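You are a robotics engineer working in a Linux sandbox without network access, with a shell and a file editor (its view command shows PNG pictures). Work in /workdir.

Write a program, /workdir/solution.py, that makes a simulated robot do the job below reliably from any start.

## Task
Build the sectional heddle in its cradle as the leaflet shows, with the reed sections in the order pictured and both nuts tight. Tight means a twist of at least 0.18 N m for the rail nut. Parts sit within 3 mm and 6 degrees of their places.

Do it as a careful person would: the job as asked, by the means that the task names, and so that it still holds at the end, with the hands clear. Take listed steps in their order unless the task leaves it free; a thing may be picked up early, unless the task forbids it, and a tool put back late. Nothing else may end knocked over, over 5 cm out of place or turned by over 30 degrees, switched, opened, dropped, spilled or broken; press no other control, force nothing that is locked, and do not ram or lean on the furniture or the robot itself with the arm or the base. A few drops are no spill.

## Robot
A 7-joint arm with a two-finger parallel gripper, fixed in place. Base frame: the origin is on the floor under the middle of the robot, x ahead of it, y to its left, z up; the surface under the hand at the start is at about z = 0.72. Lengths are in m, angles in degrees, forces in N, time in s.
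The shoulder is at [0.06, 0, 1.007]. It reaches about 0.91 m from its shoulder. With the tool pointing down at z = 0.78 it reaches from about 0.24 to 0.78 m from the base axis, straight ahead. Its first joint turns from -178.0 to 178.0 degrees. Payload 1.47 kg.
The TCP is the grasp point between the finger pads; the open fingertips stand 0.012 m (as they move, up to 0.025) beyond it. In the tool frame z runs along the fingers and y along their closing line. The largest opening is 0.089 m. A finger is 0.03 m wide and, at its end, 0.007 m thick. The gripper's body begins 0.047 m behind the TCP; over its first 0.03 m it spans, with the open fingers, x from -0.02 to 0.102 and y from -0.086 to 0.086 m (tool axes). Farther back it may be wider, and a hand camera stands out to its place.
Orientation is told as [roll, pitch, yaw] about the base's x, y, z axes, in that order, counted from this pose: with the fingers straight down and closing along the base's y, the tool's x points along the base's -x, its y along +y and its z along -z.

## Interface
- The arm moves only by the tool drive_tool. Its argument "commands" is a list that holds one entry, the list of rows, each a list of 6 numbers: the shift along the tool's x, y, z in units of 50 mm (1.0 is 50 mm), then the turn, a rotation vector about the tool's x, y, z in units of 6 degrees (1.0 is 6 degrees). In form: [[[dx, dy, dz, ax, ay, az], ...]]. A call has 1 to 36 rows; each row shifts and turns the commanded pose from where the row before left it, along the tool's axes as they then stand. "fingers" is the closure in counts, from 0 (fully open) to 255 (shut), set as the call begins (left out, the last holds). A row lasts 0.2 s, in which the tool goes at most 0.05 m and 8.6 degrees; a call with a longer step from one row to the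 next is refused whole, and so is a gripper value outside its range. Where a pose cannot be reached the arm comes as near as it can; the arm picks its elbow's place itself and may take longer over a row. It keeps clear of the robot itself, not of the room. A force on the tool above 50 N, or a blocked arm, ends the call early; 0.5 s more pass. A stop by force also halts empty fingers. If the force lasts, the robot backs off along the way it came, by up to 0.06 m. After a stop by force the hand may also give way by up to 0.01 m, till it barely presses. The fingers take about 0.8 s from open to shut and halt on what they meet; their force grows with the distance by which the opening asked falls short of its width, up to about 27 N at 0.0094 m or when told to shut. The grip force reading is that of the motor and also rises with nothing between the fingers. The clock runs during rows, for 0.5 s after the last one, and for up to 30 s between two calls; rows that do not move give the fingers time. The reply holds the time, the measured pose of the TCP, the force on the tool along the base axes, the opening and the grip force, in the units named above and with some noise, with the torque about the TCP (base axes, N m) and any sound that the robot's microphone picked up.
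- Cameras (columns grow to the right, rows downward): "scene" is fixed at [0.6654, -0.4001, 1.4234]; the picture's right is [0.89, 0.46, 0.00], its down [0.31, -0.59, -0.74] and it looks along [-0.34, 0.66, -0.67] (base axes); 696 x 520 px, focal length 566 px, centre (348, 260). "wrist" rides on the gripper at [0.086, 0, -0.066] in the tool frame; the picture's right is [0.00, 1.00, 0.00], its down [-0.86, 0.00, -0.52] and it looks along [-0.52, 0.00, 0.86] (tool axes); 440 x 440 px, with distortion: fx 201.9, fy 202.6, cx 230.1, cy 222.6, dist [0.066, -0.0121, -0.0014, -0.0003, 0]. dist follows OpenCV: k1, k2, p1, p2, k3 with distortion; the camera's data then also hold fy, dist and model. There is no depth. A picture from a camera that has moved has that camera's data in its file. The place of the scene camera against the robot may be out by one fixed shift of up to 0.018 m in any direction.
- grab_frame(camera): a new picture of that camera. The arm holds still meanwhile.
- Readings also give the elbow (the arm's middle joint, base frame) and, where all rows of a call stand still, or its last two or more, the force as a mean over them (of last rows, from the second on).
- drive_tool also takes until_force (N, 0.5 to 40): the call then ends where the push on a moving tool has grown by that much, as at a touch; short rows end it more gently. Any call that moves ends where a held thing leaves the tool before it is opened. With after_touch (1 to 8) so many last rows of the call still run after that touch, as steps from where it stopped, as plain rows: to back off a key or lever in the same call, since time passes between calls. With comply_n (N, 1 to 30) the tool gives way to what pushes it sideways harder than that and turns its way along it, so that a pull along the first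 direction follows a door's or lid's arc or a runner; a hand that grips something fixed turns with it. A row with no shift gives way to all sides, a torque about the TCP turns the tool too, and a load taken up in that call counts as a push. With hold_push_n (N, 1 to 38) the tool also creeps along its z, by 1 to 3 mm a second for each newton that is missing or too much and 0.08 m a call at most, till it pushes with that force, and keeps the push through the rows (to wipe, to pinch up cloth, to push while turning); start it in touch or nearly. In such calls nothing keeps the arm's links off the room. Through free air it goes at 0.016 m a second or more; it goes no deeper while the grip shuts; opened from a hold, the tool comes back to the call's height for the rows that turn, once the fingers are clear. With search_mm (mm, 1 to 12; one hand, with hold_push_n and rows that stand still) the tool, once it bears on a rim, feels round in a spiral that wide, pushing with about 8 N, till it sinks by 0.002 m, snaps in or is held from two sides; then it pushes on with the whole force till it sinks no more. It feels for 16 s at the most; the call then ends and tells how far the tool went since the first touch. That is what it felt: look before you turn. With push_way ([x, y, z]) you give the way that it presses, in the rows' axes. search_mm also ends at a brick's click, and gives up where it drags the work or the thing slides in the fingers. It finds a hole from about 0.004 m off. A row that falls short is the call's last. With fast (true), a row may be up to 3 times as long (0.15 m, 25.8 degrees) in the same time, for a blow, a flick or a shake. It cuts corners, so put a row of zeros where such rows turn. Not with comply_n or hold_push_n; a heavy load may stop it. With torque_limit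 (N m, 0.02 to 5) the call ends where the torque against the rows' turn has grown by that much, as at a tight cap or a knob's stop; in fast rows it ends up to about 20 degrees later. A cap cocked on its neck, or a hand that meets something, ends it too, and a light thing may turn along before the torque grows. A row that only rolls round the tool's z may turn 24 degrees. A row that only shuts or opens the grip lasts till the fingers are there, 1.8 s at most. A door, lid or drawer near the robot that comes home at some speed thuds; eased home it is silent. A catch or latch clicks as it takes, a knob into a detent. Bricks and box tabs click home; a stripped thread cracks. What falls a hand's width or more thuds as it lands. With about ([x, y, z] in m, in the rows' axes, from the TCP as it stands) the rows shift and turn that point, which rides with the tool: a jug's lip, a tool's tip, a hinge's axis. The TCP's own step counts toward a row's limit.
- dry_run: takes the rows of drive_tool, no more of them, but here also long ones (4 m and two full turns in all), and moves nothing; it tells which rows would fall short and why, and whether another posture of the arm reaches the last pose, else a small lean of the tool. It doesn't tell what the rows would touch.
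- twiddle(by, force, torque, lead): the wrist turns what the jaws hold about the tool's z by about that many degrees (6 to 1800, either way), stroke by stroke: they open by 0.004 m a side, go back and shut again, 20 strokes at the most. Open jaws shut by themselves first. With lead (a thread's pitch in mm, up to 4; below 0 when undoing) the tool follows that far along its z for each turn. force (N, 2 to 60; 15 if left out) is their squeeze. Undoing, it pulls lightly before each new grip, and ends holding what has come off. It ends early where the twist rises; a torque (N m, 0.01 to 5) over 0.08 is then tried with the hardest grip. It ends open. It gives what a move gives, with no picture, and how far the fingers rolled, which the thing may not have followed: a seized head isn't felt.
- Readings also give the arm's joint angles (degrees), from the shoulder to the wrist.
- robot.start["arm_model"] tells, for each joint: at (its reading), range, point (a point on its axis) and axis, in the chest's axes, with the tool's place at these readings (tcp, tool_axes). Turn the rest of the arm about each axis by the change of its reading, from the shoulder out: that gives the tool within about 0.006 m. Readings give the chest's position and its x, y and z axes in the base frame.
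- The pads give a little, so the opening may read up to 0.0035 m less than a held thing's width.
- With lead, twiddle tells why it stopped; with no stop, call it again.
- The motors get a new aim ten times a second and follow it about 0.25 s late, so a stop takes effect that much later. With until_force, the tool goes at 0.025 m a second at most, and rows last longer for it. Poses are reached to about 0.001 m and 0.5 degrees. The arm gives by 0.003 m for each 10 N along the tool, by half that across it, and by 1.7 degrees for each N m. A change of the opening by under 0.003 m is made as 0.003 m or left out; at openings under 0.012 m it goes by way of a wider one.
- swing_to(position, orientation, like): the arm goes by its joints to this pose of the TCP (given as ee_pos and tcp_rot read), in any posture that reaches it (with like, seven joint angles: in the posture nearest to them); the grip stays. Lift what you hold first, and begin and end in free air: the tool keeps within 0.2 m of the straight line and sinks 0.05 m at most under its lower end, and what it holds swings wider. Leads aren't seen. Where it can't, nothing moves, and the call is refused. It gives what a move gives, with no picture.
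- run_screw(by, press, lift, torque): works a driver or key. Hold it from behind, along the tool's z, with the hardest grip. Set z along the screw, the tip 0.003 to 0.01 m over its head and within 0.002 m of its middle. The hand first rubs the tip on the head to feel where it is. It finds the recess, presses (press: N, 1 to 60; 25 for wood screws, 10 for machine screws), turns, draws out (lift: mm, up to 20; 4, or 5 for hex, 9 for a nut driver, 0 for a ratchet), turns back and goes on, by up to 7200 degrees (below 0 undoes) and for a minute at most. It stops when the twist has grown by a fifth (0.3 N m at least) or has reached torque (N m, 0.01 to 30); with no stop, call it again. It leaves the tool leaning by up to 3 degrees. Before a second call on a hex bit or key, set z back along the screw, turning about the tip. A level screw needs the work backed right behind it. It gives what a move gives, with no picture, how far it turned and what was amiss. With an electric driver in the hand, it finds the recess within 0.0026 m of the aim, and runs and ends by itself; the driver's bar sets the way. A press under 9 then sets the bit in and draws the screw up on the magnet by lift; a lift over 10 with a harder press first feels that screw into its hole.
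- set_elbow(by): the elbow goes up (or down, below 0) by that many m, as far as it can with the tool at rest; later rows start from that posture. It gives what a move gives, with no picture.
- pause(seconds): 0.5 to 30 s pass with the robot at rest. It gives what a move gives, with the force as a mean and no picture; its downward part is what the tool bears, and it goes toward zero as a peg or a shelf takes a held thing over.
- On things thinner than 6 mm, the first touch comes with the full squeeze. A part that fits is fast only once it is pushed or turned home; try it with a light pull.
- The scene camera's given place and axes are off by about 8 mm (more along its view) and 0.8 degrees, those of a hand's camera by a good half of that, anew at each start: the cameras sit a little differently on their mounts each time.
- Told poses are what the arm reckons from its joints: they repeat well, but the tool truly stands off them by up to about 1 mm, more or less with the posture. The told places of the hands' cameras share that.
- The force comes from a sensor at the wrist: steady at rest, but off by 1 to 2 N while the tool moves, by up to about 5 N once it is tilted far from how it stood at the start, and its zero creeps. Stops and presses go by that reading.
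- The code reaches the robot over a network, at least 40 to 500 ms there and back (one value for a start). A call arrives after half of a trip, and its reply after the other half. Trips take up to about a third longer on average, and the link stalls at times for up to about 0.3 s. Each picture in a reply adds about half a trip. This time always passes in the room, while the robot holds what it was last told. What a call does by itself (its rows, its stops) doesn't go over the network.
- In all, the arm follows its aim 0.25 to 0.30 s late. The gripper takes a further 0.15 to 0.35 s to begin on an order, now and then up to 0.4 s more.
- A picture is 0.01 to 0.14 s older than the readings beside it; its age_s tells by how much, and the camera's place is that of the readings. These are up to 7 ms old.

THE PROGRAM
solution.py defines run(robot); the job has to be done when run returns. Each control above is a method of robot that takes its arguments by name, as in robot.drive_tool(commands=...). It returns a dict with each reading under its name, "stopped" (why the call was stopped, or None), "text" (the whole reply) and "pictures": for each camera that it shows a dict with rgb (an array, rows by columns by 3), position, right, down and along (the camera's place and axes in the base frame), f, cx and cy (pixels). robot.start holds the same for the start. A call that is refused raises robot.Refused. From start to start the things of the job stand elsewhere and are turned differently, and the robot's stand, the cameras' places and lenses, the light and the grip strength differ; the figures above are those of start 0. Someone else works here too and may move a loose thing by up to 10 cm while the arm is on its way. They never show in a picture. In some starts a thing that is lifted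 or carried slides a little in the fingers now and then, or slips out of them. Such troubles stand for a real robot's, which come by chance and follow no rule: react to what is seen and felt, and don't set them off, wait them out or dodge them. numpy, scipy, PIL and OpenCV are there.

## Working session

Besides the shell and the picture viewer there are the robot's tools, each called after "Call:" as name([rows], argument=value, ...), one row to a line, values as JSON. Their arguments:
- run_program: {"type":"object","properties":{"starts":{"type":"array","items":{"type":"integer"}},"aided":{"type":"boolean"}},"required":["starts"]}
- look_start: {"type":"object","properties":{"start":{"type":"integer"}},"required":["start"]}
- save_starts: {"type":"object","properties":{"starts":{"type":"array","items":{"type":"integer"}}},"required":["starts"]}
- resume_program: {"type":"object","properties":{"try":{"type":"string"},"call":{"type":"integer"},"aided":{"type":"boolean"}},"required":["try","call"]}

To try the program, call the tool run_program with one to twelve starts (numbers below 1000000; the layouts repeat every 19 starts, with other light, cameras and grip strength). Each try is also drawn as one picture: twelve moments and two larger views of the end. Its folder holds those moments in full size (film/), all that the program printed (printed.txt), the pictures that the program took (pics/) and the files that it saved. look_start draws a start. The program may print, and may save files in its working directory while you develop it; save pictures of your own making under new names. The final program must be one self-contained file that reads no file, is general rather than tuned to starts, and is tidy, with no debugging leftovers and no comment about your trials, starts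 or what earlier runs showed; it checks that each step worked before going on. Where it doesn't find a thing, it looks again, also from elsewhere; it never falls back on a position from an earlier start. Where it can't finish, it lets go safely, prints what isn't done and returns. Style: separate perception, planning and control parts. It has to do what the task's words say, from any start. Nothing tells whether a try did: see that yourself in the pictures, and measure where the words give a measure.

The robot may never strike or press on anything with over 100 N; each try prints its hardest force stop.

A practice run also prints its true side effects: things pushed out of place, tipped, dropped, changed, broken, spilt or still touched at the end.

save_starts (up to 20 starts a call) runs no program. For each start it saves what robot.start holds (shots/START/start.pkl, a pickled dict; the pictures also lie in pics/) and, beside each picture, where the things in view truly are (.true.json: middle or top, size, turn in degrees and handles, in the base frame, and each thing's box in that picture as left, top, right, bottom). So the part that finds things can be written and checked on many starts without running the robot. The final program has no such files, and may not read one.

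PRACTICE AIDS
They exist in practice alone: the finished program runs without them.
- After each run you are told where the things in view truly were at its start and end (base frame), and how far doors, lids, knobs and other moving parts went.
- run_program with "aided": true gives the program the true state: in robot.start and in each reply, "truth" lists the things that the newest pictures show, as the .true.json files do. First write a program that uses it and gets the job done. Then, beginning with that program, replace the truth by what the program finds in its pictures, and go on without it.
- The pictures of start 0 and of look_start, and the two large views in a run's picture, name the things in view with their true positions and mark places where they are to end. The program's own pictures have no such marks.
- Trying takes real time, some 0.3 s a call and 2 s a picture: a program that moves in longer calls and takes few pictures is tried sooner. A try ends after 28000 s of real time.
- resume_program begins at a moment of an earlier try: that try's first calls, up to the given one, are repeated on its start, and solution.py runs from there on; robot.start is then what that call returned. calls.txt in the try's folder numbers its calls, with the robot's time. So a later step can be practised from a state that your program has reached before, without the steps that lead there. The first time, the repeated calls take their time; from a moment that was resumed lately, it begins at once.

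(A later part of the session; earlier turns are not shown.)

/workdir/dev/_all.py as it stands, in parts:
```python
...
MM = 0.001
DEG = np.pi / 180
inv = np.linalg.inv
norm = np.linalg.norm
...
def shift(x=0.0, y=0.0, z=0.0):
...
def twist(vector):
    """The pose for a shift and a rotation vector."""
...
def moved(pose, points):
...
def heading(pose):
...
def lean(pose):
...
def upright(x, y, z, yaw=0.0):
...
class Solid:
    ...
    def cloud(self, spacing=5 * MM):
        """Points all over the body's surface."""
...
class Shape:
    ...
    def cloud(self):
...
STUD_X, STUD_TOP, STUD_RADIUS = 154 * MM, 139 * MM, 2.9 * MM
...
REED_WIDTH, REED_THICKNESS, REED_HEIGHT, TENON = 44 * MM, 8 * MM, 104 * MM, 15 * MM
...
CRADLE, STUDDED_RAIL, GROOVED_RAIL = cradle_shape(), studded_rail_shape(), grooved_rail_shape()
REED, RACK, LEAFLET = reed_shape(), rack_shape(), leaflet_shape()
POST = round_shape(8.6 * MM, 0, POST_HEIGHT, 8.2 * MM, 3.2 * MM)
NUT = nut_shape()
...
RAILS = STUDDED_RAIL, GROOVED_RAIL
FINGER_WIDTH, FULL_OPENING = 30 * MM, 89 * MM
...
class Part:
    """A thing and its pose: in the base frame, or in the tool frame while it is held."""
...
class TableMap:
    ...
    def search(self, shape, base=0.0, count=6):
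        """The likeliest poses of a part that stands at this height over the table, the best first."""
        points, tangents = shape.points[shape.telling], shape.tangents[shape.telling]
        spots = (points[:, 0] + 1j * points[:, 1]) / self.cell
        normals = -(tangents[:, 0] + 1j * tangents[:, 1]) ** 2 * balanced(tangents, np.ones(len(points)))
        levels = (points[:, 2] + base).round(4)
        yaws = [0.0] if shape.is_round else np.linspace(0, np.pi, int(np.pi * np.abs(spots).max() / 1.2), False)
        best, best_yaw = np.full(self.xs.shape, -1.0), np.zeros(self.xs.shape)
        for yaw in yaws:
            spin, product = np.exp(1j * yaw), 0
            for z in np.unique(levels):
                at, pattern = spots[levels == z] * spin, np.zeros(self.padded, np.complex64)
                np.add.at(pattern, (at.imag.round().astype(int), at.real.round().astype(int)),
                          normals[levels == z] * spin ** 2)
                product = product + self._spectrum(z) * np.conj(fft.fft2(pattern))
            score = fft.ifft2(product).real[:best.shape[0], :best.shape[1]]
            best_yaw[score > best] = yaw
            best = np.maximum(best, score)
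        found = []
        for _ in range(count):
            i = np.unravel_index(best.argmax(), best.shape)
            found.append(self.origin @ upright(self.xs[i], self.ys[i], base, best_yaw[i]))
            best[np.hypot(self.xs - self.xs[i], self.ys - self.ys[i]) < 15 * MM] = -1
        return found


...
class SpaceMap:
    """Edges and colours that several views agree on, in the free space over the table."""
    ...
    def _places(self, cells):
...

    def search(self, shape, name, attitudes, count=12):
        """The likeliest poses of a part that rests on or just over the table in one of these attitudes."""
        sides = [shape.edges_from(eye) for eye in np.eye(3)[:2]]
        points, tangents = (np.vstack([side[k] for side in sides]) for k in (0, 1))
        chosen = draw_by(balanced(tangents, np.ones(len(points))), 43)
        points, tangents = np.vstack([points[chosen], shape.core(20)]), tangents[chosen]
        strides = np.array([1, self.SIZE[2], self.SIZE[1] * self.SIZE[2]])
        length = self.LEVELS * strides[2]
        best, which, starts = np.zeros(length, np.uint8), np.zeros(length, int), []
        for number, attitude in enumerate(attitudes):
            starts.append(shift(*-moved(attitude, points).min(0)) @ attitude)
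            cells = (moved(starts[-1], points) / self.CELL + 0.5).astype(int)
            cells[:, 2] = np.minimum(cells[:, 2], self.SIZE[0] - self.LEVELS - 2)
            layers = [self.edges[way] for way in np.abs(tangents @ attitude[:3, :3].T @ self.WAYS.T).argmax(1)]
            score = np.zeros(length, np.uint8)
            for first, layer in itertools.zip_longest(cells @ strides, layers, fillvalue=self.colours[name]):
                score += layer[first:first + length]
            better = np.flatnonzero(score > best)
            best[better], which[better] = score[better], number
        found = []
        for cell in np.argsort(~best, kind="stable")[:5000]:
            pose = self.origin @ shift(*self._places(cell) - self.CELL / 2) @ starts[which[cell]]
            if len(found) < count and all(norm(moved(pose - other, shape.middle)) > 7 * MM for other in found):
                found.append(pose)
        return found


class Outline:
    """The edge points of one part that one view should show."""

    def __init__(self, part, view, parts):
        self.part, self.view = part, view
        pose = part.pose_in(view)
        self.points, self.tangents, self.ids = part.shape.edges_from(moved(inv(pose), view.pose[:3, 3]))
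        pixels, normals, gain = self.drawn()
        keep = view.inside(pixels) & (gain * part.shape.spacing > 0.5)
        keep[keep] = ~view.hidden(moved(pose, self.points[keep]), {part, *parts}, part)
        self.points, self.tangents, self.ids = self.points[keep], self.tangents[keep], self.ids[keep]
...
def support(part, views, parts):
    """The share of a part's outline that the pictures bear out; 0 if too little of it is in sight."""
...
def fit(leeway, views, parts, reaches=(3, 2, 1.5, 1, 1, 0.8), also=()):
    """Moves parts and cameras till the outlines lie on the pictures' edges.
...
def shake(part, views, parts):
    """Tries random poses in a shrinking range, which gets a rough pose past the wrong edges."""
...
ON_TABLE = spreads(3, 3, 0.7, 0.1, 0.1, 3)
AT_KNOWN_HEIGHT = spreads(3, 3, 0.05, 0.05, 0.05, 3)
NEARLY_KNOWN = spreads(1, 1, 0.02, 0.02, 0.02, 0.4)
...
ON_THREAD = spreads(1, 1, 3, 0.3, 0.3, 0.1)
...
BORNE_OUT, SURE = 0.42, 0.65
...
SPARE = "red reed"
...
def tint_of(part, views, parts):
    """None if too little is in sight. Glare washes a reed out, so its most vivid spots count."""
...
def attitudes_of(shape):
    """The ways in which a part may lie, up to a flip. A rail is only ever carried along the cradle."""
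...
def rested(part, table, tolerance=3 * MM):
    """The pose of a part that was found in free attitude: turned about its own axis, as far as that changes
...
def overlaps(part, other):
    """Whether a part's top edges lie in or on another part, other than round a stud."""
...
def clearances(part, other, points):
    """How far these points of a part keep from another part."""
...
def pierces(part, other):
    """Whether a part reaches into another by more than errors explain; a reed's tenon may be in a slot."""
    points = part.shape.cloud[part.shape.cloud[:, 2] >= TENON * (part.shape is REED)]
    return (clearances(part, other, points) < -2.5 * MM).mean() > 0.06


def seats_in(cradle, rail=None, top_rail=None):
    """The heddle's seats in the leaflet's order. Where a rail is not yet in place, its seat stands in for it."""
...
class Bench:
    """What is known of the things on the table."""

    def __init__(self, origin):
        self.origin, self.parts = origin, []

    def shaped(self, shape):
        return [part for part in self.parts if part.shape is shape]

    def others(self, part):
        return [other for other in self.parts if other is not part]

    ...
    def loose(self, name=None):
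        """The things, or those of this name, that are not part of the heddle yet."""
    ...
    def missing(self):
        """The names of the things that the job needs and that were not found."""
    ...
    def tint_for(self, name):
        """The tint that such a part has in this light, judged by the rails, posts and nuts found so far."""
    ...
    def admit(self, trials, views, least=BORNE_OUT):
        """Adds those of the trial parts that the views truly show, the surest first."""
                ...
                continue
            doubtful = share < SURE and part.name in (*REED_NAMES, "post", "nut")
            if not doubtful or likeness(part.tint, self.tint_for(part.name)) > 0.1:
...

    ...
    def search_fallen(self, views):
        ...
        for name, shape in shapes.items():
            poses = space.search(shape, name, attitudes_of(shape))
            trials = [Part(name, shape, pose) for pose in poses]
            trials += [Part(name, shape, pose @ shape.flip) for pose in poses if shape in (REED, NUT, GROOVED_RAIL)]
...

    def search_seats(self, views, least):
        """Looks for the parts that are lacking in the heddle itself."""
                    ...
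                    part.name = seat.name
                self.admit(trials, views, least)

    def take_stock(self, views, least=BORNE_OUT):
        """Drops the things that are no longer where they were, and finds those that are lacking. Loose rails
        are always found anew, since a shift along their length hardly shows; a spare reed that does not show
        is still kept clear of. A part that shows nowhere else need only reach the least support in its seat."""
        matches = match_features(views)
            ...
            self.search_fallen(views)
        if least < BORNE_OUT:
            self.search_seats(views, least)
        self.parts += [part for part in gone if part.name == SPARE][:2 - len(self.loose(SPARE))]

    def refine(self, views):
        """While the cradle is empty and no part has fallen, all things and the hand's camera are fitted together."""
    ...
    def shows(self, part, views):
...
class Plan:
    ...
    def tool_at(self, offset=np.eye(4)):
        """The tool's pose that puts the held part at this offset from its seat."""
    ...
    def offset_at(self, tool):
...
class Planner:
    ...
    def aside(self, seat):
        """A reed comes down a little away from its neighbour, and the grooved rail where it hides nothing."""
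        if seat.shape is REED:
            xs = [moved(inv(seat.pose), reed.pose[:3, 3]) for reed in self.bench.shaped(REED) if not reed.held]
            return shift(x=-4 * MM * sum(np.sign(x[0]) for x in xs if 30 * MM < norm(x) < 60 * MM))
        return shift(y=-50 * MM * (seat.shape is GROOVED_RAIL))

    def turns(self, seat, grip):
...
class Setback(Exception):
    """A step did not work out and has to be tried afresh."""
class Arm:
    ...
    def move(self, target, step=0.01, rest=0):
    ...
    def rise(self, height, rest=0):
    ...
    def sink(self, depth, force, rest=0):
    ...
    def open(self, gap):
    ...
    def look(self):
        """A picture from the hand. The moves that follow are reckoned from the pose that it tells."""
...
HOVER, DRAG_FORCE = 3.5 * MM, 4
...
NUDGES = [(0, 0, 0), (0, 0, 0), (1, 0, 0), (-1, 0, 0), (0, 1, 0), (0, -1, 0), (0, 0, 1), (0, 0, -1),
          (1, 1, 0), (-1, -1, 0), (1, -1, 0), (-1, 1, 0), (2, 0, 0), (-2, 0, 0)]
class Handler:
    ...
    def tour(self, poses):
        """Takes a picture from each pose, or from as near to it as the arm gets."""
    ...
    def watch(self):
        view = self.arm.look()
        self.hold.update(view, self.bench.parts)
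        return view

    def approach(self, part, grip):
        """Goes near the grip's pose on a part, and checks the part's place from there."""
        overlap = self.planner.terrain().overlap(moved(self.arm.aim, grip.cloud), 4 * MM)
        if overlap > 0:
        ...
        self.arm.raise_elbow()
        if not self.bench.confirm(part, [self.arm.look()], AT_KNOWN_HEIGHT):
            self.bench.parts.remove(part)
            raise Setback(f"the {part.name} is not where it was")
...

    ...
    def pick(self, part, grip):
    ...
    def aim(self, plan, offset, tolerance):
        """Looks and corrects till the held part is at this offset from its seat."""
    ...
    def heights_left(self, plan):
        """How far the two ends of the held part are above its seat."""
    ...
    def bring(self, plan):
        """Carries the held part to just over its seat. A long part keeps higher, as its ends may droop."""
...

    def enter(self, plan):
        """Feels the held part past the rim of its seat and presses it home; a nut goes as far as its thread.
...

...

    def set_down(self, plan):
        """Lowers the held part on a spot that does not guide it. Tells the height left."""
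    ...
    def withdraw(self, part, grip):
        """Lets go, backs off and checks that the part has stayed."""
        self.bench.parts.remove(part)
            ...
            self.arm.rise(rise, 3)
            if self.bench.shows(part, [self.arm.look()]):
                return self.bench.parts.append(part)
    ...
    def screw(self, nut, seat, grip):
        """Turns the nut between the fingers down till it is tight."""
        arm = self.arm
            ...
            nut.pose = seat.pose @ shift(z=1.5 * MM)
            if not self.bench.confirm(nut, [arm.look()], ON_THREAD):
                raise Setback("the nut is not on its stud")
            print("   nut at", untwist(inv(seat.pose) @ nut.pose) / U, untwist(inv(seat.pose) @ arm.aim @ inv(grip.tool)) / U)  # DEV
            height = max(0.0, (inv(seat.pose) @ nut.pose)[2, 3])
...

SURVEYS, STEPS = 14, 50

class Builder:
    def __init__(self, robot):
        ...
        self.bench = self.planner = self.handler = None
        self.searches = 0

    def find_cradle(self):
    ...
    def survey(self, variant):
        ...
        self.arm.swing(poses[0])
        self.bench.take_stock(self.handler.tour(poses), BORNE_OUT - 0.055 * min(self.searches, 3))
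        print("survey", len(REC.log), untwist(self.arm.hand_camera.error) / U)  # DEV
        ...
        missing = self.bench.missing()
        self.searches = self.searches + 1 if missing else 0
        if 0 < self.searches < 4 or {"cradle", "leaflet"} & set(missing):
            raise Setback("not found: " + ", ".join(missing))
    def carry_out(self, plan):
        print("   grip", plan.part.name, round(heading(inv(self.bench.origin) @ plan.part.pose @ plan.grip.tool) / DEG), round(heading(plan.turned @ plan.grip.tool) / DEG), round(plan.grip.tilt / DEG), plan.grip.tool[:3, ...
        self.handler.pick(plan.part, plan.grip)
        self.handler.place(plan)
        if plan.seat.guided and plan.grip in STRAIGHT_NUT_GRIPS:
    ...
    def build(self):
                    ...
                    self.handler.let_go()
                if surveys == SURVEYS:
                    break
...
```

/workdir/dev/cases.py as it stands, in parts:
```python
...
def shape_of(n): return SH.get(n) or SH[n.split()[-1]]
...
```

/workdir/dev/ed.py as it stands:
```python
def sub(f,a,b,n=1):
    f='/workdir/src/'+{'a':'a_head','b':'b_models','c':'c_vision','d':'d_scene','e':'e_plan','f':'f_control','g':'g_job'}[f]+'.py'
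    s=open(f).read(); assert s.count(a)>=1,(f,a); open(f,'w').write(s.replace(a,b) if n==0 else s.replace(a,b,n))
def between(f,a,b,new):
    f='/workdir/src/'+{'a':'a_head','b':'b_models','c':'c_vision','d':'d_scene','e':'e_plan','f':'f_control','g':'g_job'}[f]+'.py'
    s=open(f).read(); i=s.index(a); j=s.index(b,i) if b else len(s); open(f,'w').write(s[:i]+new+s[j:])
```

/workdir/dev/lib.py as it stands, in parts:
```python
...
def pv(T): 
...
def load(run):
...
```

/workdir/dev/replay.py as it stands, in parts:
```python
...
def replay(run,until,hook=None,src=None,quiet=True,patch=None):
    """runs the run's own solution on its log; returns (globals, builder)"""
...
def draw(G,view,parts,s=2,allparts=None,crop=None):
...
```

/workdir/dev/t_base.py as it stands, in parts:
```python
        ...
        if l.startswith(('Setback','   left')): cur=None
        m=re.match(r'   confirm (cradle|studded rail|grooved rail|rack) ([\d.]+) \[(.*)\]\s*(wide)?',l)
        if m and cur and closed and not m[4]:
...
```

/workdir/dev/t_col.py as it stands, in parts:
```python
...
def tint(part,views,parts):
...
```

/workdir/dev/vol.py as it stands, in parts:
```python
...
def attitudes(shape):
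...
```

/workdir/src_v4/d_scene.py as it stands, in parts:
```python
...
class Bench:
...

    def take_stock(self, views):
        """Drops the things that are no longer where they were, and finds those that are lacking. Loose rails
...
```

```bash
cd /workdir/dev && cat > t_mkaside.py <<'E'
"""pickles the bench and view at the grooved rail's aside look"""
from replay import *
def case(run):
    import lib
    out=[]
    def patch(G):
        confirm=G['Bench'].confirm
        def c(self,part,views,leeway):
            held=[p for p in self.parts if p.held]
            if held and held[0].name=='grooved rail' and leeway is G['AT_KNOWN_HEIGHT']:
                out.append((G['REC'].i,views[0].camera.error,[(p.name,p.pose,p.held) for p in self.parts],self.origin));raise Stop
            return confirm(self,part,views,leeway)
        G['Bench'].confirm=c
    replay(run,2000,patch=patch)
    if out:
        i,err,P,o=out[0];arm,L,V=lib.load(run);arm.hand_camera.error=err
        pickle.dump((V[i],P,o),open(f'/workdir/dev/A_{run}.pkl','wb'));print(run,i,flush=True)
for run in sys.argv[1:]:
    try: case(run)
    except Exception as e: print(run,'failed',repr(e)[:100],flush=True)
E
ls ../runs/02[23]*/log.pkl ../runs/03[56]*/log.pkl | wc -l; time python3 t_mkaside.py 036_start58; cat /tmp/a.txt /tmp/b.txt
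```

```text
36
036_start58 267
art68_92.pkl white reed - [258.  53.  41.] edges (None, 0, 103) 46 both (None, 0, 164) None 15s
art68_92.pkl white reed TL [258.  53.  41.] edges (1, 82, 84) 1 both (None, 0, 151) None 16s
art68_92.pkl white reed ET [258.  53.  41.] edges (0, 78, 78) 0 both (None, 0, 151) None 15s
rt68_122.pkl white reed - [258.  53.  41.] edges (93, 87, 100) 30 both (None, 0, 161) None 18s
rt68_122.pkl white reed TL [258.  53.  41.] edges (3, 83, 90) 3 both (None, 0, 149) None 27s
013_start5.5 nut - [ 15. -96.  12.] edges (13, 96, 110) 10 both (32, 170, 186) 9 6s
013_start5.5 nut TL [ 15. -96.  12.] edges (15, 96, 105) 8 both (34, 170, 180) 8 6s
013_start5.5 nut ET [ 15. -96.  12.] edges (5, 96, 101) 5 both (12, 170, 176) 6 7s
013_start8.0 yellow reed - [137. -72.  15.] edges (0, 123, 123) 0 both (0, 199, 199) 0 15s
013_start8.0 yellow reed TL [137. -72.  15.] edges (0, 121, 121) 0 both (0, 197, 197) 0 16s
013_start8.0 yellow reed ET [137. -72.  15.] edges (1, 101, 106) 1 both (0, 181, 181) 0 25s
013_start8.1 yellow reed - [-190.  -51.   36.] edges (14, 100, 123) 9 both (7, 177, 199) 6 17s
real	1m2.003s
user	0m43.927s
sys	0m1.006s
```

```bash
cd /workdir/dev && cat > t_aside.py <<'E'
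from cases import *
import io,contextlib
def aside_case(f):
    view,P,o=pickle.load(open(f,'rb'));b=Bench(o)
    for n,p,h in P: q=Part(n,shape_of(n),p);q.held=h;b.parts.append(q)
    return view,b
if __name__=='__main__':
    view,b=aside_case(sys.argv[1]);rail=b.shaped(STUDDED_RAIL)[0]
    a=draw(view,[rail]+b.shaped(POST)+b.shaped(CRADLE),3,b.parts,crop=(80,0,380,330))
    for reaches in (1.5,1,1,.8),(3,2,1.5,1,1,.8):
      for p in [rail]+b.shaped(POST)+b.shaped(CRADLE):
        t=Part(p.name,p.shape,p.pose);o=b.others(p);fit({t:AT_KNOWN_HEIGHT},[view],o,reaches);print(reaches,p.name,support(p,[view],o),support(t,[view],o),pv(inv(p.pose)@t.pose))
    cv2.imwrite('/workdir/v/v.png',np.hstack([a,cv2.resize(view.rgb,None,fx=3,fy=3,interpolation=cv2.INTER_CUBIC)[:990,240:1140]])[...,::-1])
E
python3 t_aside.py A_036_start58.pkl
```

```text
(1.5, 1, 1, 0.8) studded rail 0.5231998579688946 0.6587404891090503 [-0.42  0.69  0.01  0.   -0.01  0.43]
(1.5, 1, 1, 0.8) post 0.4649656732172441 0.5184588975744012 [-0.17 -0.28 -0.   -0.    0.   -0.04]
(1.5, 1, 1, 0.8) post 0.0 0.0 [-0.  0. -0.  0. -0. -0.]
(1.5, 1, 1, 0.8) cradle 0.4959579637431416 0.9017718700412083 [-0.89 -1.11 -0.01 -0.    0.   -0.31]
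(3, 2, 1.5, 1, 1, 0.8) studded rail 0.5231998579688946 0.5812931056169639 [-0.43 -3.05 -0.03  0.    0.   -0.8 ]
(3, 2, 1.5, 1, 1, 0.8) post 0.4649656732172441 0.5302830261337848 [-0.34 -0.51 -0.   -0.   -0.    0.01]
(3, 2, 1.5, 1, 1, 0.8) post 0.0 0.0 [-0.  0. -0.  0. -0. -0.]
(3, 2, 1.5, 1, 1, 0.8) cradle 0.4959579637431416 0.9420265848145617 [-0.89 -1.21 -0.01 -0.    0.   -0.33]
```

View /workdir/v/v.png

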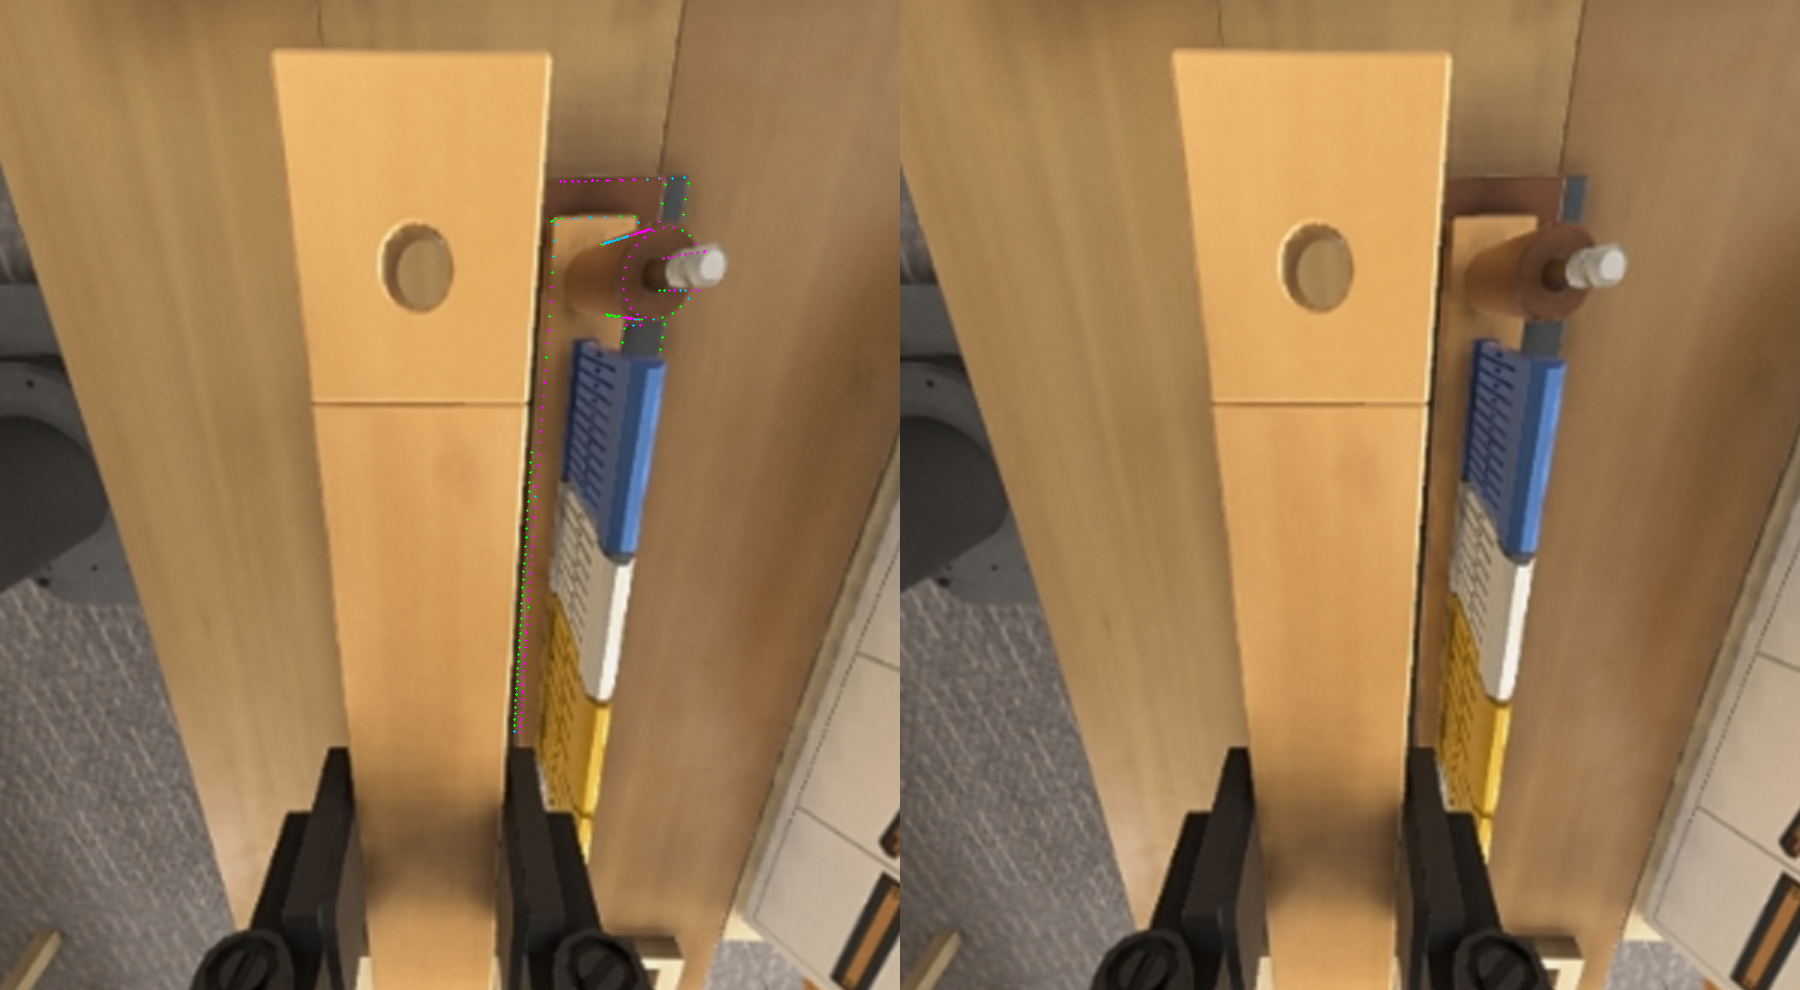

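```bash
cd /workdir && cp -r src src_v5 && cd dev && python3 - <<'E'
from ed import *
# --- grooved rail: look at the seat with the empty hand
sub('e','''        """A reed comes down a little away from its neighbour, and the grooved rail where it hides nothing."""
        if seat.shape is REED:
            xs = [moved(inv(seat.pose), reed.pose[:3, 3]) for reed in self.bench.shaped(REED) if not reed.held]
            return shift(x=-4 * MM * sum(np.sign(x[0]) for x in xs if 30 * MM < norm(x) < 60 * MM))
        return shift(y=-50 * MM * (seat.shape is GROOVED_RAIL))
''','''        """A reed comes down a little away from its neighbour."""
        xs = [moved(inv(seat.pose), reed.pose[:3, 3]) for reed in self.bench.shaped(REED) if seat.shape is REED]
        return shift(x=-4 * MM * sum(np.sign(x[0]) for x in xs if 30 * MM < norm(x) < 60 * MM))
''')
sub('f','''    def approach(self, part, grip):
        """Goes near the grip's pose on a part, and checks the part's place from there."""
''','''    def size_up(self, plan):
        """Looks at a seat that the held part will hide, from where the hand will bring it."""
        self.arm.open(FULL_OPENING)
        pose = plan.seat.pose @ shift(z=plan.seat.guided + 15 * MM) @ plan.turned @ plan.grip.tool
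        if not self.bench.confirm(plan.seat.base, self.tour([pose]), AT_KNOWN_HEIGHT):
            raise Setback(f"the {plan.seat.base.name} is not where it was")

    def approach(self, part, grip):
        """Goes near the grip's pose on a part and, if that is loose, checks its place from there."""
''')
sub('f','''        if not self.bench.confirm(part, [self.arm.look()], AT_KNOWN_HEIGHT):
            self.bench.parts.remove(part)''','''        view = self.arm.look()
        if part in self.bench.loose() and not self.bench.confirm(part, [view], AT_KNOWN_HEIGHT):
            self.bench.parts.remove(part)''')
between('f','    def enter(self, plan):','    def set_down(self, plan):','''    def pass_rim(self, plan):
        """Tells whether the held part sinks past the rim of its seat. A rail that lands on it with one end
        would swivel in the fingers, so it goes in small steps, and the wrist feels for the twist."""
        arm, torque, steps = self.arm, self.arm.torque, 5 if plan.part.shape in RAILS else 1
        for _ in range(steps):
            touched = arm.sink((HOVER + 8 * MM) / steps, 5, rest=1)
            print("   rim", (arm.torque - torque) @ arm.aim[:3, :3], arm.force) if steps > 1 else None  # DEV
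            if plan.part.shape in RAILS and norm(arm.torque - torque) > 0.22:
                return False
            if touched:
                break
        return self.heights_left(plan).max() < plan.seat.guided - 4 * MM

    def press_home(self, plan):
        """Tells the height left, or None if the held part is held up; a nut goes as far as its thread.
        A cocked rail jams, so its higher end is brought down first. Slides along a part and the droop of its
        ends are hard to see, so one that is well in and goes no further is taken to be home."""
        arm, shape = self.arm, plan.part.shape
        for force in 6, 12, 20:
            offset = plan.offset_at(arm.aim)
            left = moved(offset, shape.ends)[:, 2]
            if shape in RAILS and np.ptp(left) > 4 * MM:
                arm.move(plan.tool_at(upright(*offset[:2, 3], left.min() + 1 * MM, heading(offset))), 3 * MM)
            arm.sink(left.max() + 5 * MM, force)
            height = self.heights_left(plan).max()
            if shape is NUT:
                return height
            if height < (2 * MM if force == 6 else 9 * MM if shape is REED else 4.5 * MM):
                return 0.0
        return None

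    def draw_off(self, plan, weight):
        """Lifts the held part off its seat, bit by bit so as not to take the heddle along."""
        arm = self.arm
        while (height := plan.seat.guided + HOVER - plan.offset_at(arm.aim)[2, 3]) > 1 * MM:
            arm.rise(min(height, 6 * MM), 3)
            print("   drawn off", weight, self.arm.force)  # DEV
            if -arm.force[2] > weight + 1.5:
                self.way_back = None
                raise Setback(f"the {plan.part.name} is stuck in its seat")

    def insert(self, plan):
        """Fits the held part and tells the height left. Where it is held up, it tries a little aside."""
        self.bring(plan)
        for x, y, swivel in np.array(NUDGES) * (1.8 * MM if plan.part.shape is REED else 1.1 * MM):
            self.aim(plan, upright(x, y, plan.seat.guided + HOVER, swivel / STUD_X), 0.6 * MM)
            weight = -self.arm.force[2]
            left = self.press_home(plan) if self.pass_rim(plan) else None
            if left is not None:
                return left
            self.draw_off(plan, weight)
        raise Setback(f"the {plan.part.name} does not go in")

''')
sub('f','''        """Lets go, backs off and checks that the part has stayed."""''','''        """Lets go, backs off and checks that the part has stayed, unless it was felt to be tight."""''')
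sub('f','''            if self.bench.shows(part, [self.arm.look()]):''','''            if part.tight or self.bench.shows(part, [self.arm.look()]):''')
sub('f','''        """Turns the nut between the fingers down till it is tight."""''','''        """Turns the nut between the fingers down till it is tight. Where the picture does not tell its height
        the fingers find out whether it is still there."""''')
sub('f','''            if not self.bench.confirm(nut, [arm.look()], ON_THREAD):
                raise Setback("the nut is not on its stud")
''','''            if not self.bench.confirm(nut, [arm.look()], ON_THREAD):
                nut.pose = seat.pose
''')
sub('g','''        self.handler.pick(plan.part, plan.grip)
''','''        if plan.seat.guided and plan.part.shape is GROOVED_RAIL:
            self.handler.size_up(plan)
        self.handler.pick(plan.part, plan.grip)
''')
sub('d','''                self.admit(trials, views, least)

    def take_stock''','''                self.admit(filter(seat.takes, trials), views, least)

    def take_stock''')
E
cd ..; cat /tmp/a.txt /tmp/b.txt | cut -c1-130; grep -h "nut at\|twiddle" runs/036_start6[27]/out.txt runs/036_start7[5678]/out.txt | head -40
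```

```text
art68_92.pkl white reed - [258.  53.  41.] edges (None, 0, 103) 46 both (None, 0, 164) None 15s
art68_92.pkl white reed TL [258.  53.  41.] edges (1, 82, 84) 1 both (None, 0, 151) None 16s
art68_92.pkl white reed ET [258.  53.  41.] edges (0, 78, 78) 0 both (None, 0, 151) None 15s
rt68_122.pkl white reed - [258.  53.  41.] edges (93, 87, 100) 30 both (None, 0, 161) None 18s
rt68_122.pkl white reed TL [258.  53.  41.] edges (3, 83, 90) 3 both (None, 0, 149) None 27s
rt68_122.pkl white reed ET [258.  53.  41.] edges (10, 76, 86) 6 both (None, 0, 149) None 28s
013_start0.0 blue reed - [ 85. -72.   4.] edges (0, 129, 129) 0 both (0, 209, 209) 0 14s
013_start0.0 blue reed TL [ 85. -72.   4.] edges (0, 128, 128) 0 both (0, 208, 208) 0 14s
013_start0.0 blue reed ET [ 85. -72.   4.] edges (0, 121, 121) 0 both (0, 201, 201) 0 14s
013_start0.1 white reed - [24. 61.  9.] edges (1, 124, 131) 1 both (0, 204, 204) 0 13s
013_start0.1 white reed TL [24. 61.  9.] edges (1, 124, 127) 1 both (0, 204, 204) 0 14s
013_start0.1 white reed ET [24. 61.  9.] edges (2, 113, 121) 2 both (0, 192, 192) 0 15s
013_start0.3 post - [-295.  -36.   27.] edges (0, 103, 103) 0 both (0, 175, 175) 0 6s
013_start0.3 post TL [-295.  -36.   27.] edges (0, 101, 101) 0 both (0, 173, 173) 0 7s
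013_start0.3 post ET [-295.  -36.   27.] edges (0, 94, 94) 0 both (0, 164, 164) 0 7s
013_start3.0 blue reed - [ 83. -49.  10.] edges (0, 129, 129) 0 both (0, 209, 209) 0 14s
013_start3.0 blue reed TL [ 83. -49.  10.] edges (0, 126, 126) 0 both (0, 201, 201) 0 14s
013_start3.0 blue reed ET [ 83. -49.  10.] edges (0, 110, 110) 0 both (0, 189, 189) 0 13s
013_start3.1 white reed - [ 87. -47.  34.] edges (0, 115, 115) 0 both (0, 187, 187) 0 13s
013_start3.1 white reed TL [ 87. -47.  34.] edges (0, 117, 117) 0 both (0, 179, 179) 0 13s
013_start5.5 nut - [ 15. -96.  12.] edges (13, 96, 110) 10 both (32, 170, 186) 9 6s
013_start5.5 nut TL [ 15. -96.  12.] edges (15, 96, 105) 8 both (34, 170, 180) 8 6s
013_start5.5 nut ET [ 15. -96.  12.] edges (5, 96, 101) 5 both (12, 170, 176) 6 7s
013_start8.0 yellow reed - [137. -72.  15.] edges (0, 123, 123) 0 both (0, 199, 199) 0 15s
013_start8.0 yellow reed TL [137. -72.  15.] edges (0, 121, 121) 0 both (0, 197, 197) 0 16s
013_start8.0 yellow reed ET [137. -72.  15.] edges (1, 101, 106) 1 both (0, 181, 181) 0 25s
013_start8.1 yellow reed - [-190.  -51.   36.] edges (14, 100, 123) 9 both (7, 177, 199) 6 17s
013_start8.1 yellow reed TL [-190.  -51.   36.] edges (47, 88, 116) None both (24, 167, 191) None 21s
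013_start8.1 yellow reed ET [-190.  -51.   36.] edges (12, 87, 105) None both (10, 163, 179) None 15s
013_start8.3 post - [-220.  -10.   22.] edges (48, 93, 112) 7 both (1, 154, 155) 1 6s
013_start8.3 post TL [-220.  -10.   22.] edges (57, 87, 107) 10 both (1, 151, 156) 1 7s
013_start8.3 post ET [-220.  -10.   22.] edges (44, 81, 103) 8 both (0, 145, 145) 0 7s
   twiddle 940.0 6
   nut at [-0.09 -1.4   2.21  0.07 -0.03 -0.  ] [  1.48  -1.92   5.27  -0.68   3.95 -40.41]
   twiddle 900.0 6
   nut at [ 0.7  -0.8   1.28  0.03  0.02  0.  ] [  1.36  -1.56   1.45   0.17  -0.33 -40.74]
   twiddle 1150.0 7
   nut at [ 0.79  0.6   2.41  0.    0.01 -0.  ] [  0.07   0.3    0.85  -2.1   -0.34 125.37]
   twiddle 900.0 6
   nut at [ 0.7   0.62 -0.11  0.01 -0.    0.  ] [  1.02  -0.67   2.61  -0.19  -0.9  124.9 ]
   twiddle 950.0 6
   nut at [ 0.63 -0.87  0.96  0.09  0.03  0.  ] [   0.18   -0.65    4.68   -4.26    3.42 -110.39]
   [404] twiddle stopped: it turns too hard, or the strokes slip, at about 0.22 N m F=[-0.4, 0.4, 0.8]
   twiddle 138.0 4
   twiddle 1160.0 7
   nut at [-0.8  -1.09  2.77  0.1  -0.02 -0.  ] [ -1.07  -0.7    1.32  -1.76  -1.2  114.92]
   twiddle 900.0 6
   nut at [-1.06 -1.38 -0.1   0.11 -0.03 -0.  ] [ -0.76  -2.66   2.81   0.15   0.29 114.33]
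   twiddle 940.0 6
   nut at [-1.08 -0.3   3.79 -0.03 -0.07 -0.  ] [ -1.82   1.55   3.56   0.65   1.04 -39.81]
   twiddle 890.0 6
   nut at [-1.03  0.58  0.32 -0.09 -0.06 -0.  ] [ -0.98   0.95   1.74  -0.81  -0.25 -30.61]
   twiddle 970.0 6
   nut at [-0.93 -0.42  3.33  0.05  0.01 -0.  ] [   0.03   -1.33    5.05   -2.79    1.38 -130.56]
   twiddle 890.0 6
   nut at [-0.55 -0.13  0.9  -0.01 -0.02 -0.  ] [  -0.12   -0.45    2.85    0.41    0.87 -120.53]
   twiddle 1130.0 7
   nut at [-1.7  -0.71  3.09  0.06 -0.01 -0.  ] [ -2.05  -2.46   3.08  -2.92  -0.35 129.55]
   twiddle 900.0 6
   nut at [-1.77 -0.32  0.23  0.02  0.    0.  ] [ -1.94  -0.62   2.69   0.07   0.21 129.11]
   twiddle 1170.0 7
   nut at [-0.28  0.78  3.03 -0.04  0.06  0.  ] [ -0.64   0.58   2.74   0.31   0.45 134.53]
   twiddle 900.0 6
   nut at [-0.17  1.4   0.26 -0.08  0.03  0.  ] [ -0.52   0.82   1.99   0.89   0.55 133.81]
   twiddle 1130.0 7
   nut at [ 0.27  0.17  2.44  0.02 -0.04 -0.  ] [ -0.04  -0.14   3.13  -1.43  -0.64 129.14]
   twiddle 900.0 6
   nut at [ 0.31 -0.56 -0.19  0.03 -0.04 -0.  ] [  0.09  -0.76   3.51   0.57  -0.29 128.23]
   twiddle 1150.0 7
   nut at [ 0.81  0.48  2.59 -0.01 -0.04 -0.  ] [  0.99  -0.25   0.42  -2.73  -1.86 109.16]
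   twiddle 900.0 6
   nut at [ 0.86  0.23 -0.24 -0.03 -0.01 -0.  ] [  0.91   0.52   2.82   0.32   0.41 109.06]
```

```bash
sleep 420; cat /tmp/a.txt /tmp/b.txt | cut -c1-130 | awk '{ $5="";$6="";$7=""; print }' | sed -n '19,200p'
```

```text
013_start3.1 white reed -    34.] edges (0, 115, 115) 0 both (0, 187, 187) 0 13s
013_start3.1 white reed TL    34.] edges (0, 117, 117) 0 both (0, 179, 179) 0 13s
013_start3.1 white reed ET    34.] edges (0, 91, 91) 0 both (0, 160, 160) 0 13s
013_start3.2 blue reed -    edges (1, 115, 118) 1 both (0, 181, 181) 0 13s
013_start3.2 blue reed TL    edges (1, 114, 118) 1 both (0, 178, 178) 0 13s
013_start3.2 blue reed ET    edges (0, 109, 109) 0 both (0, 175, 175) 0 13s
013_start3.3 post - [-185.    (0, 109, 109) 0 both (0, 184, 184) 0 6s
013_start3.3 post TL [-185.    (16, 95, 115) 5 both (0, 171, 171) 0 6s
013_start3.3 post ET [-185.    (1, 95, 98) 1 both (0, 171, 171) 0 6s
013_start3.5 nut - [-222.    (0, 105, 105) 0 both (1, 169, 179) 1 5s
013_start3.5 nut TL [-222.    (15, 88, 100) 14 both (1, 152, 162) 1 6s
013_start3.5 nut ET [-222.    (55, 80, 100) 25 both (1, 140, 146) 1 6s
013_start5.0 yellow reed -    11.] edges (0, 128, 128) 0 both (0, 207, 207) 0 13s
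013_start5.0 yellow reed TL    11.] edges (0, 122, 122) 0 both (0, 198, 198) 0 14s
013_start5.0 yellow reed ET    11.] edges (0, 114, 114) 0 both (0, 192, 192) 0 13s
013_start5.1 yellow reed -    edges (2, 120, 131) 2 both (2, 192, 210) 2 13s
013_start5.1 yellow reed TL    edges (2, 117, 127) 2 both (2, 188, 203) 2 13s
013_start5.1 yellow reed ET    edges (2, 106, 118) 2 both (2, 182, 197) 2 14s
013_start5.2 blue reed -    edges (0, 131, 131) 0 both (0, 211, 211) 0 13s
013_start5.2 blue reed TL    edges (0, 127, 127) 0 both (0, 207, 207) 0 14s
013_start5.2 blue reed ET    edges (0, 127, 127) 0 both (0, 207, 207) 0 13s
013_start5.3 post - [-226.    (48, 91, 108) 11 both (0, 160, 160) 0 6s
013_start5.3 post TL [-226.    (None, 0, 117) None both (0, 151, 151) 0 7s
013_start5.3 post ET [-226.    (116, 69, 106) None both (0, 143, 143) 0 7s
013_start5.5 nut - [    edges (13, 96, 110) 10 both (32, 170, 186) 9 6s
013_start5.5 nut TL [    edges (15, 96, 105) 8 both (34, 170, 180) 8 6s
013_start5.5 nut ET [    edges (5, 96, 101) 5 both (12, 170, 176) 6 7s
013_start8.0 yellow reed -    edges (0, 123, 123) 0 both (0, 199, 199) 0 15s
013_start8.0 yellow reed TL    edges (0, 121, 121) 0 both (0, 197, 197) 0 16s
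013_start8.0 yellow reed ET    edges (1, 101, 106) 1 both (0, 181, 181) 0 25s
013_start8.1 yellow reed -    edges (14, 100, 123) 9 both (7, 177, 199) 6 17s
013_start8.1 yellow reed TL    edges (47, 88, 116) None both (24, 167, 191) None 21s
013_start8.1 yellow reed ET    edges (12, 87, 105) None both (10, 163, 179) None 15s
013_start8.3 post - [-220.    (48, 93, 112) 7 both (1, 154, 155) 1 6s
013_start8.3 post TL [-220.    (57, 87, 107) 10 both (1, 151, 156) 1 7s
013_start8.3 post ET [-220.    (44, 81, 103) 8 both (0, 145, 145) 0 7s
```

```bash
cd /workdir/dev && tail -3 /tmp/b.txt | cut -c1-200; pkill -f t_rank2; python3 - <<'E'
from ed import *
sub('c','''    def search(self, shape, name, attitudes, count=12):
        """The likeliest poses of a part that rests on or just over the table in one of these attitudes."""''','''    def search(self, shape, attitudes, count, name=None):
        """The likeliest poses of a part that rests on or just over the table in one of these attitudes, and
        only a few for each spot. Without the part's name its colour does not count."""''')
sub('c','''            for first, layer in itertools.zip_longest(cells @ strides, layers, fillvalue=self.colours[name]):
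''','''            for first, layer in zip(cells @ strides, layers + (20 * [self.colours[name]] if name else [])):
''')
between('c','''        found = []
        for cell in np.argsort(~best''','''

class Outline''','''        found, middles = [], np.zeros((0, 3))
        for cell in np.argsort(~best, kind="stable")[:20000]:
            pose = shift(*self._places(cell) - self.CELL / 2) @ starts[which[cell]]
            apart = norm(middles - moved(pose, shape.middle), axis=1)
            if (apart > 7 * MM).all() and (apart < 50 * MM).sum() < 4:
                found, middles = found + [self.origin @ pose], np.vstack([middles, moved(pose, shape.middle)])
            if len(found) == count:
                break
        return found
''')
sub('d','''    points = part.shape.cloud[part.shape.cloud[:, 2] >= TENON * (part.shape is REED)]
    return (clearances(part, other, points) < -2.5 * MM).mean() > 0.06
''','''    points = part.shape.cloud[part.shape.cloud[:, 2] >= TENON * (part.shape is REED)]
    if part.shape.is_round and other.shape is REED:
        return (clearances(other, part, REED.cloud) < -2.5 * MM).sum() > 3
    return (clearances(part, other, points) < -2.5 * MM).mean() > 0.06
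''')
sub('d','''    """What is known of the things on the table."""

    def __init__(self, origin):
        self.origin, self.parts = origin, []
''','''    """What is known of the things on the table. Each search in a row that misses something makes the next one
    wider and more lenient."""

    def __init__(self, origin):
        self.origin, self.parts, self.misses = origin, [], 0

    @property
    def lenience(self):
        return 0.055 * min(self.misses, 3)
''')
sub('d','''            doubtful = share < SURE and part.name''','''            doubtful = share < SURE - self.lenience and part.name''')
sub('d','''            poses = space.search(shape, name, attitudes_of(shape))
''','''            poses = space.search(shape, attitudes_of(shape), 14 + 6 * self.misses, name)
            if self.misses:
                poses += space.search(shape, attitudes_of(shape), 20 * min(self.misses, 3))
''')
sub('d','''    def take_stock(self, views, least=BORNE_OUT):''','''    def take_stock(self, views):''')
sub('d','''is still kept clear of. A part that shows nowhere else need only reach the least support in its seat."""''','''is still kept clear of. A part that shows nowhere else need only show faintly in its seat."""''')
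sub('d','''        if least < BORNE_OUT:
            self.search_seats(views, least)
''','''        if self.misses:
            self.search_seats(views, BORNE_OUT - self.lenience)
''')
sub('d','''[:2 - len(self.loose(SPARE))]
''','''[:2 - len(self.loose(SPARE))]
        self.misses = self.misses + 1 if self.missing() else 0
''')
sub('g','''        self.searches = 0
''','')
sub('g',''', BORNE_OUT - 0.055 * min(self.searches, 3))''',')')
sub('g','''        self.searches = self.searches + 1 if missing else 0
        if 0 < self.searches < 4''','''        if 0 < self.bench.misses < 4''')
sub('g','''                if surveys == SURVEYS:''','''                if surveys == SURVEYS or (self.bench and self.bench.misses == MISSES):''')
sub('g','SURVEYS, STEPS = 14, 50','SURVEYS, MISSES, STEPS = 16, 7, 50')
E
cat > t_stock.py <<'E'
from cases import *
from lib import *
def bench_case(f):
    views,P,o=pickle.load(open(f,'rb'));b=Bench(o)
    for n,p,t in P: q=Part(n,shape_of(n),p);q.tint=t;b.parts.append(q)
    return views,b
if __name__=='__main__':
  import io,contextlib
  for f in sys.argv[2:]:
   for m in sys.argv[1]:
    views,b=bench_case(f);old=list(b.parts);t=time.time();b.misses=int(m)
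    with contextlib.redirect_stdout(io.StringIO()): b.take_stock(views)
    print(f,m,'%.0fs'%(time.time()-t),b.missing(),[(p.name,(moved(inv(b.origin),p.centre)/MM).round(),round(lean(p.pose)/DEG),round(float(p.share),2),p.tint.round()) for p in b.parts if p not in old and p.tint is not None],flush=True)
E
export OMP_NUM_THREADS=1; (python3 t_stock.py 12 C_036_start68_92.pkl > /tmp/a.txt 2>&1 &); python3 t_stock.py 12 C_036_start68_122.pkl; sleep 10; cat /tmp/a.txt; grep -n "^survey\|^Setback" -A0 ../runs/036_start67/out.txt | grep -v '^--' | head -30
```

```text
013_start8.3 post - [-220.  -10.   22.] edges (48, 93, 112) 7 both (1, 154, 155) 1 6s
013_start8.3 post TL [-220.  -10.   22.] edges (57, 87, 107) 10 both (1, 151, 156) 1 7s
013_start8.3 post ET [-220.  -10.   22.] edges (44, 81, 103) 8 both (0, 145, 145) 0 7s
C_036_start68_122.pkl 1 85s [] [('grooved rail', array([  39., -127.,   12.]), 0, 0.88, array([11., 44.])), ('white reed', array([-444.,   68.,   75.]), 156, 0.45, array([ 8., 12.]))]
C_036_start68_122.pkl 2 121s [] [('grooved rail', array([  39., -127.,   12.]), 0, 0.88, array([11., 44.])), ('white reed', array([381.,  99.,  69.]), 33, 0.55, array([18., 47.]))]
C_036_start68_92.pkl 1 86s ['white reed'] [('grooved rail', array([  39., -127.,   12.]), 0, 0.88, array([11., 44.]))]
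C_036_start68_92.pkl 2 121s ['white reed'] [('grooved rail', array([  39., -127.,   12.]), 0, 0.88, array([11., 44.]))]
6:survey 30 [ 3.19  2.61 -4.07 -0.27  0.06  0.01]
258:Setback: the part is not in the fingers.
269:survey 329 [ 3.19  2.61 -4.07 -0.27  0.06  0.01]
317:Setback: the nut is not on its stud.
329:survey 436 [ 3.19  2.61 -4.07 -0.27  0.06  0.01]
363:Setback: the nut is not where it was.
373:survey 543 [ 3.19  2.61 -4.07 -0.27  0.06  0.01]
377:Setback: no way was found to bring the nut to its place.
388:survey 572 [ 3.19  2.61 -4.07 -0.27  0.06  0.01]
392:Setback: no way was found to bring the nut to its place.
405:survey 602 [ 3.19  2.61 -4.07 -0.27  0.06  0.01]
409:Setback: no way was found to bring the nut to its place.
421:survey 632 [ 3.19  2.61 -4.07 -0.27  0.06  0.01]
425:Setback: no way was found to bring the nut to its place.
435:survey 661 [ 3.19  2.61 -4.07 -0.27  0.06  0.01]
439:Setback: no way was found to bring the nut to its place.
451:survey 691 [ 3.19  2.61 -4.07 -0.27  0.06  0.01]
453:Setback: not found: nut.
461:survey 720 [ 3.19  2.61 -4.07 -0.27  0.06  0.01]
472:Setback: the part is not in the fingers.
482:survey 760 [ 3.19  2.61 -4.07 -0.27  0.06  0.01]
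484:Setback: not found: nut.
494:survey 790 [ 3.19  2.61 -4.07 -0.27  0.06  0.01]
496:Setback: not found: nut.
505:survey 819 [ 3.19  2.61 -4.07 -0.27  0.06  0.01]
507:Setback: not found: nut.
518:survey 849 [ 3.19  2.61 -4.07 -0.27  0.06  0.01]
522:Setback: no way was found to bring the nut to its place.
```

```bash
cd /workdir/dev && cat > t_68.py <<'E'
from t_stock import *
import io,contextlib
true=np.array([258,53,41.])
for f in sys.argv[2:]:
    views,b=bench_case(f);name=sys.argv[1];shape=shape_of(name)
    with contextlib.redirect_stdout(io.StringIO()):
        for p in b.loose(): b.confirm(p,views,AT_KNOWN_HEIGHT)
    space=SpaceMap(views,b.origin,b.parts,{name:b.tint_for(name)})
    poses=space.search(shape,attitudes_of(shape),80)
    print(' '.join(str((moved(inv(b.origin)@p,shape.middle)/MM).round().astype(int).tolist()).replace(' ','') for p in poses[:50]))
    for k,p in enumerate(poses):
      if norm(moved(inv(b.origin)@p,shape.middle)/MM-true)>30: continue
      for part in Part(name,shape,p),Part(name,shape,p@shape.flip):
        c0=moved(inv(b.origin),part.centre)/MM
        shake(part,views,b.parts);s1=support(part,views,b.parts)
        propped=any(clearances(part,o,shape.cloud).min()<2.5*MM for o in b.parts)
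        part.pose=rested(part,b.origin,3*MM if propped else 6*MM)
        fit({part:AT_KNOWN_HEIGHT},views,b.parts,reaches=(2,1.5,1))
        t=tint_of(part,views,b.parts)
        print(k,c0.round(),(moved(inv(b.origin),part.centre)/MM).round(),(inv(b.origin)@part.pose)[:3,2].round(2),(inv(b.origin)@part.pose)[:3,0].round(2),round(s1,2),round(support(part,views,b.parts),2),t if t is None else t.round(),[o.name for o in b.parts if pierces(part,o)],[o.name for o in b.parts if overlaps(part,o)])
E
export OMP_NUM_THREADS=1; (python3 t_68.py "white reed" C_036_start68_92.pkl > /tmp/a.txt 2>&1 &); python3 t_68.py "white reed" C_036_start68_122.pkl; sleep 5; cat /tmp/a.txt
```

```text
[142,4,34] [147,5,27] [142,9,20] [-118,-6,39] [138,-1,39] [89,-9,68] [-257,57,30] [80,-14,73] [51,-15,61] [74,-13,66] [-93,-6,69] [-99,-3,75] [-105,-2,80] [-265,-21,30] [157,-115,30] [36,-12,57] [265,-97,30] [163,-112,33] [155,-25,56] [256,-103,24] [-260,54,36] [30,-15,61] [161,-116,22] [128,14,73] [-93,-29,39] [-280,-23,34] [258,50,45] [-259,-25,38] [-272,-150,49] [-63,-12,42] [-31,3,46] [-135,-20,42] [157,-121,18] [-255,-19,28] [274,-99,24] [-263,-132,70] [-125,3,30] [-442,62,75] [23,-6,65] [-42,6,50] [-32,3,53] [-259,15,78] [265,-84,33] [-134,3,27] [-150,170,56] [-255,-122,68] [-268,-101,34] [-265,9,72] [259,34,27] [-439,45,71]
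26 [258.  50.  45.] [258.  53.  41.] [ 1.   -0.03  0.  ] [ 0.  0. -1.] 0.64 0.64 [15. 30.] [] []
26 [258.  50.  45.] [260.  52.  42.] [-0.99  0.05 -0.11] [ 0.11  0.   -0.99] 0.45 0.45 [14. 29.] [] []
48 [259.  34.  27.] [256.  37.  18.] [ 0.02  1.   -0.03] [-1.    0.02 -0.03] 0.28 0.3 [0. 0.] ['rack'] ['rack']
48 [259.  34.  27.] [256.  40.  23.] [ 0.01 -0.97  0.24] [1.   0.01 0.01] 0.21 0.22 [13. 38.] ['rack'] []
53 [262.  51.  54.] [262.  53.  48.] [-0.87 -0.05  0.5 ] [-0.49  0.25 -0.83] 0.33 0.32 [1. 9.] [] []
53 [262.  51.  54.] [265.  50.  49.] [ 0.81  0.13 -0.57] [-0.58  0.08 -0.81] 0.32 0.31 [19. 28.] ['rack'] ['rack']
63 [256.  40.  24.] [256.  37.  16.] [0.   0.99 0.17] [-1.   -0.01  0.06] 0.14 0.15 [0. 0.] ['rack'] []
63 [256.  40.  24.] [256.  48.  19.] [ 0.01 -0.98  0.22] [0.96 0.07 0.26] 0.17 0.08 [35. 42.] ['rack'] []
[-89,-9,64] [-69,-6,78] [-98,-3,66] [-75,-8,80] [263,-82,33] [-258,-125,65] [-129,-23,45] [-257,57,30] [263,-26,33] [-255,-18,31] [263,-101,33] [258,-25,39] [-123,-8,39] [-35,9,48] [256,-99,24] [160,-121,18] [272,-103,24] [-253,-18,39] [-263,-132,76] [-250,57,36] [-129,-29,39] [-82,-126,23] [-264,-128,60] [-190,142,64] [190,125,65] [-145,-25,48] [254,-26,30] [-274,-101,27] [-167,147,25] [-256,-26,32] [50,-12,53] [163,9,12] [-44,9,45] [-97,-94,63] [-252,-122,68] [-257,-3,30] [-168,141,43] [-225,193,70] [-257,-79,33] [258,50,45] [-153,154,80] [163,-124,11] [-26,9,42] [-179,147,25] [259,-23,27] [163,-115,33] [-58,-85,75] [-228,120,78] [-141,154,77] [122,-3,33]
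39 [258.  50.  45.] [258.  53.  41.] [ 1.   -0.04  0.01] [ 0.01  0.   -1.  ] 0.64 0.64 [18. 30.] [] []
39 [258.  50.  45.] [261.  52.  43.] [-0.99  0.05 -0.13] [ 0.13 -0.   -0.99] 0.38 0.37 [18. 30.] [] []
64 [259.  40.  30.] [255.  39.  19.] [ 0.01  0.98 -0.2 ] [-0.97 -0.04 -0.26] 0.22 0.23 [40. 44.] ['rack'] ['rack']
64 [259.  40.  30.] [258.  53.  26.] [ 0.04 -0.98  0.17] [ 0.99  0.02 -0.13] 0.29 0.3 [62. 54.] [] []
71 [255.  80.  47.] [252.  79.  49.] [ 1.    0.   -0.03] [0.01 0.94 0.33] 0.26 0.29 [12. 34.] [] []
71 [255.  80.  47.] [254.  81.  49.] [-0.82  0.33 -0.46] [-0.26 -0.94 -0.21] 0.22 0.23 [10. 38.] [] []
```

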